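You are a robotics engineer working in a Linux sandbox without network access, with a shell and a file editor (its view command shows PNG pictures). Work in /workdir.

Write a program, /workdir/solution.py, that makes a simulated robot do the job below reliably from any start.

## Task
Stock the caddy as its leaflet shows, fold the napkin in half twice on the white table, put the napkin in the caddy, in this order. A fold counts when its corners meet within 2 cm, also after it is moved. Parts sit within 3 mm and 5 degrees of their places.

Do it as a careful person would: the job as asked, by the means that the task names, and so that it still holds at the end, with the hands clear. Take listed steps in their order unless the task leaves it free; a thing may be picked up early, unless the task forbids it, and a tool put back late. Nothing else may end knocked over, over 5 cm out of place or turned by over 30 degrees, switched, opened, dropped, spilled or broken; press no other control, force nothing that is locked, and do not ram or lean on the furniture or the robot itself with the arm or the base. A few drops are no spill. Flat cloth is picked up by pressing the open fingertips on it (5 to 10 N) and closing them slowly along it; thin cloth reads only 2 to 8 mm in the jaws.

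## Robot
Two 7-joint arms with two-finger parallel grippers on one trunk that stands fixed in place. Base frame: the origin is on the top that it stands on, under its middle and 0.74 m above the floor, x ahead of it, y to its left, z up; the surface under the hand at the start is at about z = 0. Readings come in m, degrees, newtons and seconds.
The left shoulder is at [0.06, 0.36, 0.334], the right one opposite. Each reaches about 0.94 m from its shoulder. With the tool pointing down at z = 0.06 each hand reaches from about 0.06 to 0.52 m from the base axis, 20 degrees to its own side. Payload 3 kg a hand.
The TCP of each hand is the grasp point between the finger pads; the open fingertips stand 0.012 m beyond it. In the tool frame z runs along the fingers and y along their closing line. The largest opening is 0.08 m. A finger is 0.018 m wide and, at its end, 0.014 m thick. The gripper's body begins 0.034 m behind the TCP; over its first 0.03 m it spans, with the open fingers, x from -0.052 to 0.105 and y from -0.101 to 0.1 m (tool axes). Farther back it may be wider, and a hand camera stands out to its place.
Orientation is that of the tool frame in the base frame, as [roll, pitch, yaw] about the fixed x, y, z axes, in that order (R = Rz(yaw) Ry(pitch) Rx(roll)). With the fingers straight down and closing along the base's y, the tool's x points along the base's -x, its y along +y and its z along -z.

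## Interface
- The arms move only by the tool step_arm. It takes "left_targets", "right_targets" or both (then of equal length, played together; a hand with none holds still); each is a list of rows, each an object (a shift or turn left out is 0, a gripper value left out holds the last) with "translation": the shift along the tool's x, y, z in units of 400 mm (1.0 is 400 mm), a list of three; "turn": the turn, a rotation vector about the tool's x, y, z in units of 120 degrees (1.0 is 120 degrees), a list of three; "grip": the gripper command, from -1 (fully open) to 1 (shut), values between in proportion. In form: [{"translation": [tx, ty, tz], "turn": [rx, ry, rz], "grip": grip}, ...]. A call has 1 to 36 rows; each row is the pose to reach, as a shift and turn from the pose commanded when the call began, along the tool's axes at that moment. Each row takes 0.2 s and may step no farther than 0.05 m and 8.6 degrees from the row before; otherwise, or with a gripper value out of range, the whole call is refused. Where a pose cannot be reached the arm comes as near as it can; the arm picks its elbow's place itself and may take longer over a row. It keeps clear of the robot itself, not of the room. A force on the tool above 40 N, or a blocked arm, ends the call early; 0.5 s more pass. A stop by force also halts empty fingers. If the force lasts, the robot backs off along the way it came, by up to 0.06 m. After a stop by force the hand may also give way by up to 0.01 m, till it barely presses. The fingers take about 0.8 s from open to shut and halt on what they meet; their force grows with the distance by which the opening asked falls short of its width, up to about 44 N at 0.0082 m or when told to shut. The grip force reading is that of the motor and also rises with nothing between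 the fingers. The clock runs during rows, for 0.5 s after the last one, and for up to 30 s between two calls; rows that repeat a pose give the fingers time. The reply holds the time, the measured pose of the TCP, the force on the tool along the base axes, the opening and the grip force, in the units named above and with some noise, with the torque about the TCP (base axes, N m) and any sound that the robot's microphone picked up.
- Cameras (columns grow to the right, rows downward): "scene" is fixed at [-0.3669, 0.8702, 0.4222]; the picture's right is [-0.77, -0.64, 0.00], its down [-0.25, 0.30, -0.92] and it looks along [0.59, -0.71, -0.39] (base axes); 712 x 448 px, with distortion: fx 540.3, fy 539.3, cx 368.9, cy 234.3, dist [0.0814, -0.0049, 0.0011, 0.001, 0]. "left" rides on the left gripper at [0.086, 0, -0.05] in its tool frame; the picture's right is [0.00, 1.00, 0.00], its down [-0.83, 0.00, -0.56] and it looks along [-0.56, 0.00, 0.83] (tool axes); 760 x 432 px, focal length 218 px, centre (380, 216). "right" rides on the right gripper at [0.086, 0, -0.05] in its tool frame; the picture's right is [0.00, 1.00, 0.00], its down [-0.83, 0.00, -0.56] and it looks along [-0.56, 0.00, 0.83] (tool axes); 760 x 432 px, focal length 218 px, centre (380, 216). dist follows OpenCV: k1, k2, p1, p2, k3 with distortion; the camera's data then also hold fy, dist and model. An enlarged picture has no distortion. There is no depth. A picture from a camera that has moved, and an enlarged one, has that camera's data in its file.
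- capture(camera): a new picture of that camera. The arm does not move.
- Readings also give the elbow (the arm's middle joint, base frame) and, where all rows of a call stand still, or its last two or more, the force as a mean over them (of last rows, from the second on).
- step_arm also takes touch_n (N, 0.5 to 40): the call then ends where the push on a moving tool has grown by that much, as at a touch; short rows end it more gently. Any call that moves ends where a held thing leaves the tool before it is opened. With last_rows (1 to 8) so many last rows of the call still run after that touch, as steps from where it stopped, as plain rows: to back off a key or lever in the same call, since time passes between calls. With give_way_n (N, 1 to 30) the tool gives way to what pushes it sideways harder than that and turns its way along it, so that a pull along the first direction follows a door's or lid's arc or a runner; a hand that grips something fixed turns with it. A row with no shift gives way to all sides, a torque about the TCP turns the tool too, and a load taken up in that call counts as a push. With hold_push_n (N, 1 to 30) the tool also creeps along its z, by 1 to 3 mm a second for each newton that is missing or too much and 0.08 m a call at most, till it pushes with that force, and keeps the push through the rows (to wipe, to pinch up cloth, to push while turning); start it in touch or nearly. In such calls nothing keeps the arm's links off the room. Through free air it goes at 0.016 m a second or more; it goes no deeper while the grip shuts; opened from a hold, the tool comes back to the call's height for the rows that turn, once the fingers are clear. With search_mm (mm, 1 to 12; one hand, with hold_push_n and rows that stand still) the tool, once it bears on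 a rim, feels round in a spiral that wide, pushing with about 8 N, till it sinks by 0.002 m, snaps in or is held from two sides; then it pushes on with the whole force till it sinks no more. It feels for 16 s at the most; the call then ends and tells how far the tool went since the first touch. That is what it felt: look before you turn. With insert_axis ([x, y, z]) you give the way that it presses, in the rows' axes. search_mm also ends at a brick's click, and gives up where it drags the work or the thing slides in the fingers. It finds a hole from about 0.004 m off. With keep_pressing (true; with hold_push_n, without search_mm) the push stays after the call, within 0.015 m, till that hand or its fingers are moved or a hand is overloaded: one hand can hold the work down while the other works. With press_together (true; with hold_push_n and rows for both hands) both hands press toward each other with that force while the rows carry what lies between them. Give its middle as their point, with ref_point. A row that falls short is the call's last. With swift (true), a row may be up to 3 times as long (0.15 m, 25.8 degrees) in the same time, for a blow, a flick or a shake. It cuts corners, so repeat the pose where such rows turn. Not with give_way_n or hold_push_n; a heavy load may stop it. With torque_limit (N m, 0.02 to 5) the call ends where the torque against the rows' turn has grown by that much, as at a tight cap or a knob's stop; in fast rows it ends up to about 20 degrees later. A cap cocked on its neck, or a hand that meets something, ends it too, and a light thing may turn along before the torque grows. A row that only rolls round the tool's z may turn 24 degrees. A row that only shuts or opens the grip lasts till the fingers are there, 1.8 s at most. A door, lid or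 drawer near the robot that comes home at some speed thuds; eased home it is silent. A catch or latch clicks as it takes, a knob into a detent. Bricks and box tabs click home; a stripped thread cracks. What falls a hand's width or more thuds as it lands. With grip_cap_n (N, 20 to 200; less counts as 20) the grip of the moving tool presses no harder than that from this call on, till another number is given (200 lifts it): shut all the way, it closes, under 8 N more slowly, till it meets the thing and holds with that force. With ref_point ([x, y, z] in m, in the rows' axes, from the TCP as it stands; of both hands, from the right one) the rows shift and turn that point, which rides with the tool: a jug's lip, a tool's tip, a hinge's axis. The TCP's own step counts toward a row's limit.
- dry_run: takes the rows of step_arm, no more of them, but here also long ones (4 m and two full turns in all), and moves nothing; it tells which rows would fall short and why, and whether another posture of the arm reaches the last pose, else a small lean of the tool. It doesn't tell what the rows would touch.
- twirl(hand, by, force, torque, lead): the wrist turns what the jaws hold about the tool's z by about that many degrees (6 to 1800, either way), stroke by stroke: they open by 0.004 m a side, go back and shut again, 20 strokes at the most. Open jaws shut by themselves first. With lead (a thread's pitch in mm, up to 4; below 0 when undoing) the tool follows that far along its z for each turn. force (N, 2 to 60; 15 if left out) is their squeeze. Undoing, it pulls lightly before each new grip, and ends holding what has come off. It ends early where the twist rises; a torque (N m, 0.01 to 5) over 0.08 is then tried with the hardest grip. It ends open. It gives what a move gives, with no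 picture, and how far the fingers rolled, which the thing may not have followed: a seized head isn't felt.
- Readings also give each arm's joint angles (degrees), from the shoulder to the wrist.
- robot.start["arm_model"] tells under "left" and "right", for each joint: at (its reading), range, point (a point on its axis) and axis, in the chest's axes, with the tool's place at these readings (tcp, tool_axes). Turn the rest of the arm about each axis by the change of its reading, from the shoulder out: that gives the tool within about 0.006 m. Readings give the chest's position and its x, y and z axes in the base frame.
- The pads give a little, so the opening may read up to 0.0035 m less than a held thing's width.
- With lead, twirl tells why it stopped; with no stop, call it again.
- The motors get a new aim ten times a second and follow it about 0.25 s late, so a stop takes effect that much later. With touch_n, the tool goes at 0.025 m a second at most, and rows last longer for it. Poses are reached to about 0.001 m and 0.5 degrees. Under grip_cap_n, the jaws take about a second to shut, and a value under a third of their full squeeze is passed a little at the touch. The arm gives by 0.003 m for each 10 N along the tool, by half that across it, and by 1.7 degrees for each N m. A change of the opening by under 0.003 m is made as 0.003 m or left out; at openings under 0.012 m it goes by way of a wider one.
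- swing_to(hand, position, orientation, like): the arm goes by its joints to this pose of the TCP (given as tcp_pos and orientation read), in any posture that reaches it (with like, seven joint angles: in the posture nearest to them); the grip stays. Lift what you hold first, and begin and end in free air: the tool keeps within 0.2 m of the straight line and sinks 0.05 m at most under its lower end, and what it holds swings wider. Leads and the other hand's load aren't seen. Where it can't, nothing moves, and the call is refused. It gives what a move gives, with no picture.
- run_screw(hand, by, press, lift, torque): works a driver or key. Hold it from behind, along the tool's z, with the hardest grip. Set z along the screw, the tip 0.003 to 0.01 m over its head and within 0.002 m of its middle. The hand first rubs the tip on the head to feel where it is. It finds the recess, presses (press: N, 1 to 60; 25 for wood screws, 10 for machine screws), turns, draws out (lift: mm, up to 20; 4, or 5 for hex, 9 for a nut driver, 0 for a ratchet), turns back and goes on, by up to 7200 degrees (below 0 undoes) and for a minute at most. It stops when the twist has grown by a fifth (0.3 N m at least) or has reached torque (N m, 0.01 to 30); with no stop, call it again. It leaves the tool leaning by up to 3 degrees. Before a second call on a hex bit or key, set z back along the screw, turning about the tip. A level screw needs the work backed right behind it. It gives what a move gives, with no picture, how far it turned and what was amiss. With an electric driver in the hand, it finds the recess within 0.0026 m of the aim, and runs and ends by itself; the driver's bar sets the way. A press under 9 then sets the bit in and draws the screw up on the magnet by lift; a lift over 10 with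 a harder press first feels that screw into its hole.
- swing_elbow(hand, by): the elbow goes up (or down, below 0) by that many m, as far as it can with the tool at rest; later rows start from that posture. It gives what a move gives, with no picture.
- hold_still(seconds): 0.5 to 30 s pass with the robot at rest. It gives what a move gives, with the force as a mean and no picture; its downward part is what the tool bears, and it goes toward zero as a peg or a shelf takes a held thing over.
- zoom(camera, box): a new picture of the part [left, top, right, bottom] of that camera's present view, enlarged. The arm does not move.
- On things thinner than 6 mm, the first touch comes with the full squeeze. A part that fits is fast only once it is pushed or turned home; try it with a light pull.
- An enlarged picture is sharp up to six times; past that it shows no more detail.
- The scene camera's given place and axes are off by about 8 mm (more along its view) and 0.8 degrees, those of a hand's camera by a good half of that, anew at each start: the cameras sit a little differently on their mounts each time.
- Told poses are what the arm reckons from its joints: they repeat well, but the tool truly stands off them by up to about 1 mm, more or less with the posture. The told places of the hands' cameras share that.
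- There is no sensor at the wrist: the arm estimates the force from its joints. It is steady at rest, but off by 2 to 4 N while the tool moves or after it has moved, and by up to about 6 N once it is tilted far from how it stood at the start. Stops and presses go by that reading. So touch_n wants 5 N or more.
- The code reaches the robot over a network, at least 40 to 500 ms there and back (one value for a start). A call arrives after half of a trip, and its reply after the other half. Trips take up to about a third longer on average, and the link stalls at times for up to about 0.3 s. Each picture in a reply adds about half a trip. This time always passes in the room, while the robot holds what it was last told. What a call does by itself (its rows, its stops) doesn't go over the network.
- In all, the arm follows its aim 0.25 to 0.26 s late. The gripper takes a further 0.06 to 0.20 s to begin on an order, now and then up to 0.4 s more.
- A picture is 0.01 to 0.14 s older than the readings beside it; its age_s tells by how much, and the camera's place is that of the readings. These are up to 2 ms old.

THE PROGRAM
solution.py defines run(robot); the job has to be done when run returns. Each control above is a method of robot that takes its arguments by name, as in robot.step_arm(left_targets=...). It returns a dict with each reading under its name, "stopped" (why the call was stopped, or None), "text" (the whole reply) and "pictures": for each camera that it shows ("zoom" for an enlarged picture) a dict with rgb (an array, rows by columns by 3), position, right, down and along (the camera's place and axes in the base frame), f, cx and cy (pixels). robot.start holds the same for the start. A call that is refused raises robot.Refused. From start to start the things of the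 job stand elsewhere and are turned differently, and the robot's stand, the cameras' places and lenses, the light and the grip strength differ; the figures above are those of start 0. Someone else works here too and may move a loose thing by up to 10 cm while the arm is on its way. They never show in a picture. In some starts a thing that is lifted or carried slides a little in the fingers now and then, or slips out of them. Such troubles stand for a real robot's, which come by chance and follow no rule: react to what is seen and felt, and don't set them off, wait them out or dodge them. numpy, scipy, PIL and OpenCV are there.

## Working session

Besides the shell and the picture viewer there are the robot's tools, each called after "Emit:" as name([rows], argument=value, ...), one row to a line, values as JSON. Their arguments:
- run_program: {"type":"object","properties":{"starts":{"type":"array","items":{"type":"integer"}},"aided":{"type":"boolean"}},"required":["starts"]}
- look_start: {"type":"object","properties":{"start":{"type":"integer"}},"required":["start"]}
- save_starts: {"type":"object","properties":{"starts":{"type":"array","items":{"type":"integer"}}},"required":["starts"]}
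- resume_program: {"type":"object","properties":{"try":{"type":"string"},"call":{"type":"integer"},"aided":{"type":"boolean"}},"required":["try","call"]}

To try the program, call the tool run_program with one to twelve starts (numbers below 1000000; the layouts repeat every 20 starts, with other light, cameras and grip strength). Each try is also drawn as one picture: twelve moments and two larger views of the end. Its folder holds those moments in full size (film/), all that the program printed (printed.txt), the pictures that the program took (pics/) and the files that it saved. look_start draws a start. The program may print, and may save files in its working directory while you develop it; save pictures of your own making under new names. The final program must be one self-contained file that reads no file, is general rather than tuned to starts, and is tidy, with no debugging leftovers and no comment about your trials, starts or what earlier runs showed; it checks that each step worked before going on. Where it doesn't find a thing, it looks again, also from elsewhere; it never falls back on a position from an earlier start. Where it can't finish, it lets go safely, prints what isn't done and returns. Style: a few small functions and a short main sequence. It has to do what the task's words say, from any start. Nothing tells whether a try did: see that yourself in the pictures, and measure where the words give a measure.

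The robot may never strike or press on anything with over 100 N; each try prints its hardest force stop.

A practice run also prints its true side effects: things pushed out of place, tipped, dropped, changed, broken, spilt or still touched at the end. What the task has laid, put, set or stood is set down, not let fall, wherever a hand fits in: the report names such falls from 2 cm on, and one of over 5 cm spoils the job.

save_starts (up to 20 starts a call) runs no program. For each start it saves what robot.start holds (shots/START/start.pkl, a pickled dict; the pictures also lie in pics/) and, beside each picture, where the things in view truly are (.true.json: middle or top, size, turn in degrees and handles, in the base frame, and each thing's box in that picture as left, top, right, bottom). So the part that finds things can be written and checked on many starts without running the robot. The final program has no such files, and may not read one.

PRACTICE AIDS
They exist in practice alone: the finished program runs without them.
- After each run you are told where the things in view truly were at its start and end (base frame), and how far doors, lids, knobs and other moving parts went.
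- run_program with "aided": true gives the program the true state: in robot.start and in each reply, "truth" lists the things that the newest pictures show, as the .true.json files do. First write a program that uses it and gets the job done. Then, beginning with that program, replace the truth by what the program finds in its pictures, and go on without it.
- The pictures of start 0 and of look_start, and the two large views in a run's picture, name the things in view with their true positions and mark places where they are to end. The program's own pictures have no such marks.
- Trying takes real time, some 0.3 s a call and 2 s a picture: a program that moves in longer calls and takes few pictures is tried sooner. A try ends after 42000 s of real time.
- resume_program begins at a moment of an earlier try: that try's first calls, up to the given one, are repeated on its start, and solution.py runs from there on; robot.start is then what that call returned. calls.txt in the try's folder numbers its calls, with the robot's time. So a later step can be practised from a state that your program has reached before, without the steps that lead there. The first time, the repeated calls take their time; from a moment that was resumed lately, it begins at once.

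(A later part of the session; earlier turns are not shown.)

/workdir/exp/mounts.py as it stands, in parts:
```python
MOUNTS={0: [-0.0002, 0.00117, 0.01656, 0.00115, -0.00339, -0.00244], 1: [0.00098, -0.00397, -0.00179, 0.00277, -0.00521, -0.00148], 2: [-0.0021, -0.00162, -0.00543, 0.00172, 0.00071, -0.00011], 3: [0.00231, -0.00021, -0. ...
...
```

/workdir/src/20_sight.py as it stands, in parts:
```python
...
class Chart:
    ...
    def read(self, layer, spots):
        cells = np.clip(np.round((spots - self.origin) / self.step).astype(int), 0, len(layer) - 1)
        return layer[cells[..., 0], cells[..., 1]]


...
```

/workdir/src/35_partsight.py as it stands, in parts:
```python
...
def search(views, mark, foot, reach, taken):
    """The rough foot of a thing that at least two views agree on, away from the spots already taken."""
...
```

```bash
cd /workdir && cp -r src src_bak_ctx17 && sed -n '/MOUNT/,$p' runs/094_start44/printed.txt | cut -c1-200 | head -170
```

```text
MOUNT [0.00623, 0.00161, -6e-05, 0.00348, -0.0059, -0.0024] Caddy(x=np.float64(0.3571848849625887), y=np.float64(-0.5195200296715589), angle=np.float64(-0.12053580727814506))
   T spread [[-153, -157], [-57, -116], [95, -76], [-89, -47]] z [4 1 1 6] open 0.22 top 0.069
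   A0.21
   pinch ('left', [51, -69], -155, 0, 0.002, 30) 207
   T spread [[29, -100], [124, 39], [146, 317], [72, 90]] z [ 1  1 71  1] open 0.39 top 0.081
   A0.38
   pinch ('right', [104, 45], 5, 0, 0.0023, 30) 232
   taut 0.283 [-6, 4]
   T spread [[-84, -206], [75, -25], [-85, 247], [-17, -67]] z [ 1  4 38  4] open 0.49 top 0.048
   A0.51
   pinch ('right', [35, -17], 27, 1, 0.0, 21) 262
TROUBLE the napkin is not between the fingers
   T spread [[-84, -205], [78, -21], [-93, 247], [-17, -65]] z [ 1 11 10  4] open 0.51 top 0.032
   A0.50
   pinch ('left', [-59, 159], -106, 0, 0.002, 30) 285
   T spread [[122, -84], [123, 167], [111, 311], [88, 22]] z [1 1 1 5] open 0.34 top 0.084
   A0.45
   pinch ('right', [21, 48], 23, 6, 0.002, 30) 312
   taut 0.265 [-4, 4]
   T spread [[-65, -173], [81, 103], [-40, 232], [-43, -97]] z [2 5 1 2] open 0.53 top 0.052
   A0.56
   T spread [[2, -77], [68, 119], [101, 269], [32, 13]] z [6 1 1 4] open 0.37 top 0.083
   A0.39
   pinch ('right', [91, 4], -14, 0, 0.002, 30) 356
   taut 0.325 [-6, 5]
   T spread [[-154, -151], [7, 45], [-89, 259], [83, -23]] z [1 5 2 3] open 0.46 top 0.053
   A0.47
   pinch ('right', [43, -13], 22, 0, 0.0, 18) 389
TROUBLE the napkin is not between the fingers
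   T spread [[-155, -151], [11, 43], [-66, 262], [85, -31]] z [1 5 1 3] open 0.48 top 0.043
   A0.47
   reshut [('left', 0.0043, 4.9)]
   pinch ('left', [-103, -113], -26, 0, 0.0023, 17) 416
   T spread [[150, 263], [145, 168], [7, -45], [130, 70]] z [48  1  2  4] open 0.33 top 0.084
   A0.32
   pinch ('right', [-5, 42], 53, 13, 0.002, 30) 441
   taut 0.338 [-3, 3]
   T spread [[-83, 199], [-5, 4], [-30, -160], [87, 68]] z [ 9  1 10  2] open 0.46 top 0.054
   A0.48
   T spread [[96, 276], [116, 112], [28, -26], [30, 79]] z [46  1  8  9] open 0.31 top 0.083
   A0.31
   pinch ('right', [79, 19], 5, 0, 0.002, 30) 488
   taut 0.312 [-5, 5]
   T spread [[-120, 205], [-1, -28], [-103, -166], [-100, -9]] z [3 3 5 1] open 0.38 top 0.053
   A0.38
   pinch ('right', [-39, -10], 11, 24, 0.0, 17) 520
TROUBLE the napkin is not between the fingers
   T spread [[-122, 231], [6, -18], [-73, -157], [-100, -9]] z [2 3 7 1] open 0.39 top 0.036
   A0.39
   pinch ('left', [-84, -113], -216, 0, 0.002, 30) 542
   T spread [[30, 1], [110, 86], [140, 316], [114, 89]] z [ 1  2 68  1] open 0.3 top 0.078
   A0.31
   pinch ('right', [88, 11], -11, 0, 0.002, 30) 568
   taut 0.307 [-5, 3]
   T spread [[-6, -191], [-95, -77], [-97, 242], [68, 96]] z [ 1  4 29  1] open 0.6 top 0.047
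   A0.63
   T spread [[31, -5], [25, 30], [137, 316], [115, 119]] z [ 1 13 64  1] open 0.31 top 0.078
   A0.32
   pinch ('right', [102, 24], 35, 0, 0.002, 30) 613
   taut 0.268 [-5, 4]
   T spread [[-61, -206], [-66, -76], [-94, 242], [53, 76]] z [ 1  2 30  1] open 0.62 top 0.047
   A0.65
TROUBLE no second corner came bare
   T spread [[-61, -206], [-67, -75], [-64, 238], [53, 76]] z [1 2 5 1] open 0.65 top 0.029
   A0.66
   pinch ('left', [51, 68], -117, 0, 0.0, 24) 654
TROUBLE the napkin is not between the fingers
   T spread [[-59, -204], [-67, -75], [-13, 218], [58, 70]] z [ 1  1 13  1] open 0.63 top 0.029
   A0.64
   pinch ('left', [-63, -152], -224, 0, 0.002, 30) 677
   T spread [[157, 319], [89, 186], [-49, 231], [127, 166]] z [68  6 14  1] open 0.25 top 0.081
   A0.24
   reshut [('right', 0.0056, 0.3)]
   reshut [('right', 0.0026, 12.1)]
   pinch ('right', [-35, 151], 67, 17, 0.0023, 30) 706
   taut 0.346 [-3, 4]
   T spread [[-130, 233], [79, 3], [-77, -125], [75, 7]] z [35  3  1  1] open 0.34 top 0.051
   A0.33
   reshut [('right', 0.0, 10.2)]
   pinch ('right', [38, 10], 34, 1, 0.0, 24) 748
TROUBLE the napkin is not between the fingers
   T spread [[-127, 234], [83, 9], [-67, -123], [83, 11]] z [1 1 1 1] open 0.35 top 0.038
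   A0.34
   pinch ('left', [-3, 99], -105, 0, 0.002, 30) 769
   T spread [[95, 167], [149, 210], [44, 17], [57, -46]] z [24  1  1  1] open 0.31 top 0.083
   A0.33
   reshut [('right', 0.0026, 3.3)]
   pinch ('right', [33, 48], 53, 2, 0.002, 23) 801
   taut 0.293 [-5, 4]
   T spread [[-48, 72], [5, 179], [128, -46], [-165, -147]] z [15  1  1  1] open 0.65 top 0.053
   A0.67
   T spread [[110, 153], [155, 217], [68, 37], [27, -8]] z [19  1 10  1] open 0.33 top 0.083
   A0.37
   pinch ('right', [123, 34], 27, 0, 0.0023, 30) 849
   taut 0.256 [-5, 4]
   T spread [[38, 117], [7, 166], [-128, -97], [-127, -158]] z [16  1  1  4] open 0.38 top 0.052
   A0.42
TROUBLE no second corner came bare
   T spread [[37, 118], [7, 165], [-128, -97], [-127, -158]] z [15  1  1  4] open 0.39 top 0.041
   A0.41
   pinch ('left', [2, 109], -121, 0, 0.002, 30) 886
   T spread [[138, 280], [86, 180], [149, -5], [141, 54]] z [92 22  1  1] open 0.29 top 0.092
   A0.30
   reshut [('right', 0.0059, 10.1)]
   pinch ('right', [136, 31], 40, 0, 0.002, 30) 918
   taut 0.432 [-4, 5]
   T spread [[-92, 209], [-33, -21], [-8, -203], [51, 3]] z [61  1  1  1] open 0.33 top 0.061
   A0.32
   pinch ('right', [10, 2], 39, 9, 0.0017, 29) 953
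   taut 0.254 [-4, 5]
   T spread [[-103, 78], [107, 104], [135, -227], [-107, -197]] z [27  1  1 15] open 0.75 top 0.027
   A0.75
   shape [284, 320, 261, 280] [1, 7, 18, 3] 19 dg 47
   hem [133, -221] [106, 99] 321 5 0.37 [True, True]
   pinch ('right', [99, -200], -46, 0, 0.0023, 31) ('left', [75, 82], -45, 0, 0.002, 30) 986
   taut 0.304 [-3, 2]
   T spread [[156, 102], [-104, 134], [-93, -182], [95, -205]] z [21 18 10  1] open 0.75 top 0.025
   A0.76
   shape [261, 295, 301, 293] [10, 6, 5, 1] 30 dg -8
   hem [96, -202] [163, 110] 319 -12 0.36 [True, True]
   reshut [('left', 0.0056, 4.2)]
   reshut [('left', 0.0023, 12.2)]
   pinch ('right', [71, -173], -62, 0, 0.002, 30) ('left', [128, 97], -62, 0, 0.0023, 26) 1033
   taut 0.302 [-3, 2]
   T spread [[-105, 143], [125, 148], [159, -174], [-96, -186]] z [4 1 1 3] open 0.82 top 0.027
   A0.82
   shape [286, 320, 268, 321] [6, 5, 11, 1] 14 dg 12
   hem [152, -177] [125, 143] 321 5 0.37 [True, True]
   pinch ('right', [121, -159], -45, 0, 0.002, 23) ('left', [92, 124], -46, 0, 0.002, 27) 1061
   taut 0.305 [-1, 2]
   T spread [[167, 140], [-98, 144], [-107, -183], [162, -187]] z [ 7 14  5  4] open 0.88 top 0.014
   A0.89
   shape [294, 323, 295, 329] [4, 3, 1, 2] 7 dg -11
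   pinch ('right', [-5, -170], -50, 0, 0.002, 30) ('left', [6, 128], -51, 0, 0.002, 31) 1093
   T hang1 [[39, 143], [25, 137], [25, -189], [45, -189]] z [35 32 33 33] open 0.1 top 0.198
   landed [[75,146],[73,143],[73,-187],[77,-186]] [8 1 1 3] 0.026
EXC RuntimeError('cap') [('run', 1207), ('main', 1273), ('fold_first', 1105), ('lay_halves', 862), ('lay_over', 899), ('grip', 232), ('_dbg', 1188)]
real 6554.504694700241 23:19:39
.
.
.
                                                                                                                                                                                                        
```

```bash
cd /workdir && cat src/10_motion.py src/50_clothsight.py; cat t3.py; cat p.sh
```

```text
"""Stocks the table caddy as its leaflet shows, folds the napkin in half twice and lays it in the caddy."""
from collections import namedtuple
from contextlib import suppress
from itertools import product

import cv2
import numpy as np
from scipy import ndimage
from scipy.optimize import least_squares
from scipy.spatial.distance import cdist
from scipy.spatial.transform import Rotation

SIDE = {"left": 1, "right": -1}
UP = np.array([0.0, 0.0, 1.0])
WIDEST = 0.08
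FLIP = Rotation.from_euler("y", 180, degrees=True)


class Trouble(Exception):
    """A step did not work."""


def at(spot, z):
    return np.array([spot[0], spot[1], z], float)


def towards(degrees):
    angle = np.radians(degrees)
    return np.stack([np.cos(angle), np.sin(angle)], -1)


def heading(vector):
    return np.degrees(np.arctan2(vector[1], vector[0]))


def length(vector):
    return np.linalg.norm(vector, axis=-1)


def wrapped(degrees, middle=0.0, period=360.0):
    return (degrees - middle + period / 2) % period - period / 2 + middle


# ---------------------------------------------------------------- arms

class Pose(namedtuple("Pose", "x y z yaw tilt lean", defaults=(0.0, 0.0))):
    """Fingers down. Yaw 0 has the camera on the robot's side, tilt raises the camera, lean tips the hand sideways."""

    @classmethod
    def of(cls, place, turn):
        return cls(*place, *(turn * FLIP).as_euler("xyz", degrees=True)[::-1])

    @property
    def place(self):
        return np.array(self[:3])

    @property
    def spot(self):
        return np.array(self[:2])

    @property
    def turn(self):
        return Rotation.from_euler("xyz", [self.lean, self.tilt, self.yaw], degrees=True) * FLIP

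    def height(self, z):
        return self._replace(z=z)

    def shifted(self, across=(0.0, 0.0), up=0.0):
        return self._replace(x=self.x + across[0], y=self.y + across[1], z=self.z + up)

    def leaning(self, bearing, angle):
        """The same place, with the wrist tipped by that angle towards the bearing."""
        tipping = Rotation.from_rotvec(at(angle * towards(bearing + 90), 0), degrees=True)
        return Pose.of(self.place, tipping * self.turn)


class Linkage:
    """One arm's kinematics, to tell beforehand what posture a move leads to."""

    def __init__(self, hand, start):
        self.side = SIDE[hand]
        self.model = {key: np.array(value) for key, value in start["arm_model"][hand].items()}
        self.chest = np.array(start["chest position"]), np.array(start["chest axes"]).T
        self.shoulder = (self.chest[0] + self.chest[1] @ self.model["point"][0])[:2]

    def forward(self, joints):
        model, (shift, turn), axes, points = self.model, self.chest, [], []
        spins = Rotation.from_rotvec(model["axis"] * (joints - model["at"])[:, None], degrees=True).as_matrix()
        for axis, point, spin in zip(model["axis"], model["point"], spins):
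            axes.append(turn @ axis)
            points.append(turn @ point + shift)
            shift, turn = shift + turn @ (point - spin @ point), turn @ spin
        return turn @ model["tcp"] + shift, turn @ model["tool_axes"].T, np.array(axes), np.array(points)

    def solve(self, joints, pose, rounds=3):
        joints, place, turn = np.array(joints, float), pose.place, pose.turn.as_matrix()
        for _ in range(rounds):
            tcp, tool, axes, points = self.forward(joints)
            miss = np.r_[place - tcp, Rotation.from_matrix(turn @ tool.T).as_rotvec()]
            slope = np.vstack([np.cross(axes, tcp - points).T, axes.T])
            step = np.degrees(slope.T @ np.linalg.solve(slope @ slope.T + 1e-5 * np.eye(6), miss))
            joints += step / max(1.0, np.abs(step).max() / 20)
        return joints

    def middle_yaw(self, spot):
        return heading(spot - self.shoulder) + self.side * self.model["range"][6].mean()

    def unwound(self, pose):
        """The same pose with its yaw counted the way round that the wrist can turn."""
        return pose._replace(yaw=wrapped(pose.yaw, self.middle_yaw(pose.spot)))

    def easy_posture(self, pose):
        """Joint angles for a pose with the elbow straight up."""
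        pose, bearing = self.unwound(pose), heading(pose.spot - self.shoulder)
        joints = np.array([-self.side * bearing, 10, 0, 120, 0, 50, self.side * (pose.yaw - bearing)])
        for _ in range(4):
            joints[0], joints[2] = joints[0] + joints[2] / 2, joints[2] / 2
            joints = self.solve(joints, pose, 5)
        return joints

    def follows(self, joints, poses, spare=0.5):
        """Whether the arm gets through the poses with its joints off their ends and its elbow tucked in."""
        low, high = self.model["range"].T
        for pose in poses:
            joints = self.solve(joints, pose)
            tcp, _, _, points = self.forward(joints)
            if (length(tcp - pose.place) > 0.003 or min(*(joints - low), *(high - joints)) < spare
                    or self.side * (points[3][1] - self.shoulder[1]) > 0.17):
                return False
        return True


def between(routes, speed=0.2, ease=1):
    """Cuts routes of equally many poses, one for each hand, into rows. Changes of pace take ease rows."""
    routes = np.array(routes, float).swapaxes(0, 1)
    rows = [routes[0]] * (ease - 1)
    for first, last in zip(routes, routes[1:]):
        step = last - first
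        count = int(max(length(step[:, :3]).max() / (0.2 * speed), length(step[:, 3:]).max() / 7.5)) + 1
        rows += [first + step * (row + 1) / count for row in range(count)]
    rows += [routes[-1]] * (ease - 1)
    rows = [np.mean(rows[row:row + ease], 0) for row in range(len(rows) - ease + 1)]
    return [[Pose(*pose) for pose in track] for track in np.swapaxes(rows, 0, 1)]


class Arms:
    """The robot's controls in base coordinates, with its newest readings."""

    def __init__(self, robot):
        self.robot = robot
        self.now = dict(robot.start)
        self.links = {hand: Linkage(hand, robot.start) for hand in SIDE}
        self.mount = np.zeros(6)
        self.failed_spots = []

    def call(self, name, **arguments):
        try:
            reply = getattr(self.robot, name)(**arguments)
        except self.robot.Refused as refusal:
            raise Trouble(f"{name} was refused: {refusal}") from None
        self.now.update(reply)
        return reply

    def pose(self, hand):
        turn = Rotation.from_euler("xyz", self.now[hand + "_orientation"], degrees=True)
        return self.links[hand].unwound(Pose.of(self.now[hand + "_tcp_pos"], turn))

    def gap(self, hand):
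        return self.now[hand + "_finger_gap"]

    def rows(self, hand, poses, gaps):
        here = self.pose(hand)
        back = here.turn.inv()
        rows = [{"translation": (back.apply(pose.place - here.place) / 0.4).tolist(),
                 "turn": ((back * pose.turn).as_rotvec(degrees=True) / 120).tolist()} for pose in poses]
        for row, gap in zip(rows, gaps):
            row["grip"] = float(np.clip(1 - 2 * gap / WIDEST, -1, 1))
        return rows

    def prepare(self, hand, track):
        """Makes sure that the arm can follow the track, if need be by raising an elbow that has drifted aside."""
        if not self.links[hand].follows(self.now[hand + "_joint angles"], track):
            self.call("swing_elbow", hand=hand, by=0.1)
            print('   elbow',hand,np.round(self.now[hand + "_joint angles"]).astype(int).tolist()) #DEBUG
            if not self.links[hand].follows(self.now[hand + "_joint angles"], track):
                raise Trouble(f"the {hand} arm cannot make a move safely")

    def travel(self, routes, speed=0.2, ease=1, gap=None, **options):
        """Takes the hands together through their poses on straight lines."""
        if not routes:
            return None
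        lines = [[self.pose(hand), *map(self.links[hand].unwound, route)] for hand, route in routes.items()]
        tracks = dict(zip(routes, between(lines, speed, ease)))
        for hand, track in tracks.items():
            self.prepare(hand, track)
        for first in range(0, len(track), 36):
            reply = self.call("step_arm", **options, **{
                hand + "_targets": self.rows(hand, track[first:first + 36], [] if gap is None else [gap])
                for hand, track in tracks.items()})
            if "out of reach" in reply["text"] or reply["stopped"] and "touch_n" not in options:
                raise Trouble(f"a move ended early: {reply['stopped'] or 'out of reach'}")
            if reply["stopped"]:
                break
        return reply

    def move(self, hand, *route, **options):
        return self.travel({hand: route}, **options)

    def settle(self, hand, *route, **options):
        """A move that takes out what the arm falls short by at its end."""
        if len(route) > 1 or length(self.pose(hand).place - route[0].place) > 0.002:
            self.move(hand, *route, **options)
        for _ in range(2):
            if length(self.pose(hand).spot - route[-1].spot) > 0.0004:
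                self.move(hand, route[-1])

    def swing(self, hand, pose):
        """Goes through free air by the joints, which also brings the elbow back up, or else on a straight line."""
        try:
            self.call("swing_to", hand=hand, position=pose.place.tolist(),
                      orientation=pose.turn.as_euler("xyz", degrees=True).tolist(),
                      like=self.links[hand].easy_posture(pose).tolist())
        except Trouble:
            self.move(hand, pose)
        if length(self.pose(hand).place - pose.place) > 0.01:
            raise Trouble(f"the {hand} arm did not get where it was sent")

    def grip(self, hands, gaps, shifts=0.0, rises=0.0, leans=0.0, **options):
        """Works the jaws, a row for each gap, with a small move of the hand to go with each."""
        moves = np.zeros((len(gaps), 6))
        moves[:, :2], moves[:, 2], moves[:, 5] = shifts, rises, leans
        return self.call("step_arm", **options, **{
            hand + "_targets": self.rows(hand, [Pose(*pose) for pose in self.pose(hand) + moves], gaps)
            for hand in hands})


# ---------------------------------------------------------------- seeing the napkin

CLOTH, CHECKS = 0.33, 0.029
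Edge = namedtuple("Edge", "spot inward merit")


class Napkin:
    """The checked cloth as it lies in a chart. Its outline runs anticlockwise."""

    def __init__(self, chart, within=True, faintest=0.09):
        red, yellow, _ = np.moveaxis(chart.shades, 2, 0)
        self.chart, dye = chart, within * (red - 0.6 * np.maximum(yellow, 0))
        patches, count = ndimage.label(closed(opened(dye > faintest, 1), 10))
        checks = ndimage.sum_labels(dye > 0.5, patches, np.arange(count + 1))
        if checks[1:].max(initial=0) < 1000:
            raise Trouble("the napkin is not in sight")
        self.mask = ndimage.binary_fill_holes(patches == 1 + checks[1:].argmax())
        self.outline = chart.outline(self.mask)
        self.spots, self.shade = chart.grid[self.mask], chart.logs[self.mask][:, 1]
        self.area, self.middle = len(self.spots) * chart.step ** 2, self.spots.mean(0)
        self.heaped = self.area < 0.53 * CLOTH ** 2

    def nearest(self, spots):
        return self.outline[length(self.outline - spots[..., None, :]).argmin(-1)]

    def weave(self, spot, bearing):
        """How clearly the checks near a spot run along and across the bearing, as they do along a hem."""
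        near = length(self.spots - spot) < 0.045
        spots, shade = self.spots[near][::3], self.shade[near][::3]
        bearings = bearing + np.arange(-9, 10, 3)
        waves = [np.exp(2j * np.pi / CHECKS * spots @ towards(bearings + side).T) for side in (0, 90)]
        return np.abs((shade - shade.mean()) @ waves).min(0).max() / (len(shade) * shade.std())

    def tips(self):
        """The outline's sharp points. The merit is high at the cloth's own corners."""
        around = towards(np.arange(0, 360, 5)) * np.array([0.02, 0.028, 0.036])[:, None, None]
        covered = self.chart.read(self.mask, self.outline[:, None, None] + around)
        angles = 360 * covered.mean((1, 2))
        tips = []
        for index in np.argsort(angles)[:np.sum(angles < 150)]:
            spot, inward = self.outline[index], heading(around[covered[index]].sum(0))
            if all(length(spot - tip.spot) > 0.03 for tip in tips):
                tips.append(Edge(spot, inward, self.weave(spot, inward + 45) - abs(angles[index] - 88) / 150))
        return tips

    def edges(self):
        """Spots all along the outline. The merit is high at hems and low at folds."""
        chords = np.roll(self.outline, -30, 0) - np.roll(self.outline, 30, 0)
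        return [Edge(spot, heading(chord) + 90, self.weave(spot, heading(chord)))
                for spot, chord in zip(self.outline[::8], chords[::8])]

    def sides(self):
        """Both ends of each straight stretch of the outline, the longest first."""
        ends = cv2.approxPolyDP(np.float32(self.outline), 0.025, True)[:, 0].astype(float)
        return sorted(zip(ends, np.roll(ends, -1, 0)), key=lambda side: -length(side[1] - side[0]))

    def overhang(self, corner, bearing):
        """Above zero where the checks show that a strip's upper ply sits askew, its hem shifted along the bearing."""
        along, inward = towards(bearing + np.array([0, 90])) @ (self.spots - corner).T
        waves = [(self.shade[band] - self.shade[band].mean())
                 @ np.exp(2j * np.pi / CHECKS * (along[band] - along[band].mean()))
                 for band in (np.abs(inward - 0.029) < 0.021, np.abs(inward - 0.12) < 0.021)]
        return np.angle(waves[0] / waves[1])

    def bears(self, grasp):
        """Whether both fingertips would stand on cloth."""
        pads = np.array(list(product((-0.007, 0.007), (-0.029, -0.02, 0.02, 0.029))))
        return self.chart.read(self.mask, grasp.spot + pads @ towards(grasp.yaw + np.array([0, 90]))).all()

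    def frame(self, bearing):
        """The corners where four lines along its edges meet, anticlockwise from the near right one."""
        middle, size, angle = cv2.minAreaRect(np.float32(self.outline))
        shares = (self.outline - middle) @ towards(np.array([angle, angle + 90])).T / size
        sectors = angle + heading(shares.T)
        lines = []
        for outward in wrapped(angle, bearing, 90) + np.array([180, 270, 0, 90]):
            edge = np.float32(1000 * self.outline[np.abs(wrapped(sectors - outward)) < 40])
            way, through = cv2.fitLine(edge, cv2.DIST_HUBER, 0, 0, 0).reshape(2, 2) / 1000
            lines.append(np.cross(at(through, 1), at(way, 0)))
        corners = np.cross(lines, np.roll(lines, -1, 0))
        return corners[:, :2] / corners[:, 2:]
from sq import *
import sys
rows=[]
for s in sys.argv[2:]:
    ims=story(f'runs/{sys.argv[1]}_start{s}'); rows+=[cv2.resize(i,(195,195),interpolation=cv2.INTER_AREA) for i in ims]
    while len(rows)%10: rows.append(rows[0]*0+255)
cv2.imwrite('view/m.jpg',np.vstack([np.hstack(rows[i:i+10]) for i in range(0,len(rows),10)])[...,::-1])
#!/bin/bash
date; for d in runs/$1*; do echo $d; grep -E -v "^[. ]*$|^   T |side" $d/printed.txt | cut -c1-200; done; rm -f view/m.jpg; python3 pv.py "$@"
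```

```bash
cd /workdir && cat off.py sq.py; sed -n 1,200p exp/dev.py | head -90; cat build.sh
```

```text
import glob,pickle,json,sys,time
for f in sorted(glob.glob('src/[0-8]*.py')): exec(compile(open(f).read(),f,'exec'))
np.set_printoptions(precision=2,suppress=True,linewidth=200)
START=pickle.load(open('shots/0/start.pkl','rb'))
LK={h:Linkage(h,START) for h in SIDE}
def loadpic(f):
    from PIL import Image
    p={k:(np.array(v) if isinstance(v,list) else v) for k,v in json.load(open(f[:-4]+'.json')).items()}
    p['rgb']=np.array(Image.open(f).convert('RGB'));return p
def metas(d):
    fs={int(f.split('/')[-1].split('_')[0]):f for f in glob.glob(d+'/pics/*.png')}
    L=pickle.load(open(d+'/log.pkl','rb')); pics=[i+1 for i,l in enumerate(L) if l[0] in('zoom','capture')]
    fs=dict(zip(pics,[fs[k] for k in sorted(fs) if k][-len(pics):]))
    return [(kind,part,fs[n],tr) for n,kind,part,tr in pickle.load(open(d+'/meta.pkl','rb'))]
exec(open('exp/mounts.py').read())
def vu(p): return np.round(1000*(np.array(p)[...,:2]-BENCH)@BENCH_AXES.T).astype(int).tolist()
from viz import *
def seq(d,kinds=None,sel=slice(None),reach=0.3,step=0.002,mid=(0.38,-0.135)):
    ims=[]
    for k,p,f,tr in [m for m in metas(d) if m[0]!='survey' and (kinds is None or m[0] in kinds)][sel]:
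        v=View(loadpic(f),np.zeros(6)); c=Chart(v,mid,reach,0.002,step)
        im=np.ascontiguousarray(c.rgb.astype(np.uint8))
        for t in [t for t in tr or [] if t['name']=='napkin']:
            for i,q in enumerate(t['own_corners']):
                cv2.circle(im,px(c,q),3,(0,0,255),1); cv2.putText(im,str(i),px(c,q),0,0.45,(0,0,255),1)
        cv2.putText(im,d.split('_')[-1]+' '+f.split('/')[-1][:3]+' '+k,(3,12),0,0.4,(0,255,0),1); ims.append(im)
    return ims
def drawg(im,c,g,col):
    if g is None: return
    a,b=towards(g.yaw+90)*0.03,towards(g.yaw+180)*0.025
    cv2.line(im,px(c,g.spot-a),px(c,g.spot+a),col,5); cv2.line(im,px(c,g.spot),px(c,g.spot+b),col,2)
def napof(d,i,s=None):
    k,p,f,tr=[m for m in metas(d) if m[0]!='survey'][i]
    return Napkin(Chart(View(loadpic(f),np.array(MOUNTS.get(int(d.split('start')[1]),[0]*6),float)),BENCH,0.3,0.002))
def pinches(d):
    L=pickle.load(open(d+'/log.pkl','rb')); out=[]
    for i,(n,kw,now) in enumerate(L):
        if n=='step_arm' and kw.get('hold_push_n')==8:
            b=L[i-1][2]
            for h in SIDE:
                if h+'_targets' in kw:
                    yaw=(Rotation.from_euler('xyz',b[h+'_orientation'],degrees=True)*FLIP).as_euler('xyz',degrees=True)[2]
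                    out.append((i,h,Pose(*b[h+'_tcp_pos'],yaw),now[h+'_finger_gap']))
    return out
def story(d,kinds=('spread','fold1','fold2','carry'),reach=0.28,step=0.002,mid=(0.36,-0.135)):
    M=[m for m in pickle.load(open(d+'/meta.pkl','rb'))]; ms=[(a[0],)+b for a,b in zip(M,metas(d)) if b[0] in kinds]; P=pinches(d); ims=[]
    for j,(n,k,p,f,tr) in enumerate(ms):
        c=Chart(View(loadpic(f),np.array(MOUNTS.get(int(d.split('start')[1]),[0]*6),float)),mid,reach,0.002,step)
        im=np.ascontiguousarray(c.rgb.astype(np.uint8)); nx=ms[j+1][0] if j+1<len(ms) else 1e9
        for i,h,g,gap in P:
            if n<=i<nx:
                a=towards(g.yaw+90)*0.03; cv2.line(im,px(c,g.spot-a),px(c,g.spot+a),(0,200,0) if gap>0.0011 else (0,0,0),3)
        for t in [t for t in tr or [] if t['name']=='napkin']:
            for i,q in enumerate(t['own_corners']):
                cv2.circle(im,px(c,q),3,(0,0,255),-1); cv2.putText(im,str(i),px(c,q),0,0.55,(0,0,255),2)
        cv2.putText(im,d.split('start')[-1]+' '+k,(3,16),0,0.6,(0,0,0),2); ims.append(im)
    return ims

import time, pickle
from itertools import combinations
np.set_printoptions(precision=4, suppress=True, linewidth=200)
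LOG=[]
_call=Arms.call
STD=('time_s','left_','right_','chest','left j','right j')
def _dbg(self,name,**kw):
    if self.now['time_s']>CAP: raise RuntimeError('cap')
    r=_call(self,name,**kw)
    LOG.append((name,kw,{k:v for k,v in self.now.items() if k not in('pictures','arm_model')}))
    if name in('step_arm','hold_still','swing_to','swing_elbow') and VERB:
        hs=[h for h in SIDE if h+'_targets' in kw or kw.get('hand')==h] or SIDE
        extra=' | '.join(l for l in r['text'].split('\n') if not l.startswith(STD))
        opt={k:v for k,v in kw.items() if 'targets' not in k and k not in('position','orientation','like','hand','insert_axis')}
        print(f"#{len(LOG)} t={r['time_s']}",*[f"{h[0]} {self.pose(h).place} {np.round(self.pose(h)[3:]).astype(int)} F{r[h+'_ft_force']} g{self.gap(h)}/{r[h+'_grasp_force']}" for h in hs],opt or '',extra[:170])
    return r
Arms.call=_dbg
VERB=False
Trouble.__init__=lambda s,m:(print('TROUBLE',m),Exception.__init__(s,m))[1]
CAP=200
def dump():
    pickle.dump(LOG,open('log.pkl','wb'))
def truth(arms,name):
    return [t for t in arms.now.get('truth',[]) if t['name']==name]
def run(robot):
    t=time.time()
    try: main(Arms(robot))
    except Exception as e:
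        import traceback; print('EXC',repr(e),[(f.name,f.lineno) for f in traceback.extract_tb(e.__traceback__)])
    finally:
        dump(); print('real',time.time()-t, time.strftime('%H:%M:%S')); print('.\n'*3+' '*2500)
KEYS= [(0.5487, -0.1106, 0.3148), (0.5551, -0.0698, 0.2702), (0.5526, -0.0891, 0.3403), (0.5119, -0.0772, 0.2455), (0.6273, -0.0347, 0.3399), (0.5533, -0.0859, 0.2898), (0.4854, -0.0008, 0.3099), (0.5508, -0.1007, 0.2924), (0.5492, -0.1087, 0.2578), (0.5919, -0.1164, 0.2392), (0.5491, -0.1075, 0.2732), (0.5564, -0.0925, 0.2858), (0.4851, -0.0014, 0.3195), (0.5563, -0.06, 0.2754), (0.567, -0.0413, 0.3465), (0.4853, -0.0061, 0.2427), (0.523, -0.022, 0.3162), (0.5816, -0.1031, 0.344), (0.5497, -0.1054, 0.3307), (0.55, -0.1029, 0.328)]
def which(a):
    d=np.linalg.norm(np.array(KEYS)-a.pose('left').place,axis=1)
    return int(d.argmin()) if d.min()<0.002 else None
META=[]
def note(a,kind,part=None):
    META.append((len(LOG),kind,part,a.now.get('truth'))); pickle.dump(META,open('meta.pkl','wb'))

def P(*v): return np.array(v,float)
def nap(a):
    t=truth(a,'napkin')
    if t:
        c=np.array(t[0]['own_corners'])
        print('   napkin',t[0]['own_corners'],t[0]['lies_open'],t[0]['top_z'])
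        return c
#!/bin/bash
cat src/[0-8]*.py exp/dev.py "$@" > solution.py && python3 -m py_compile solution.py && date
```

```bash
cd /workdir
cat >> exp/mounts.py <<'E'
E
python3 - <<'E'
import re,glob
s=open('off.py').read()
if 'parse MOUNT' not in s:
    s+='''
# parse MOUNT lines of newer runs
import re
for _f in glob.glob('runs/*/printed.txt'):
    _m=re.search(r'MOUNT (\\[.*?\\])',open(_f).read()); _s=int(_f.split('start')[1].split('/')[0])
    if _m and _s>=20: MOUNTS[_s]=eval(_m.group(1))
'''
    open('off.py','w').write(s)
E
python3 t3.py 094 44 45
```

```text
(no output)
```

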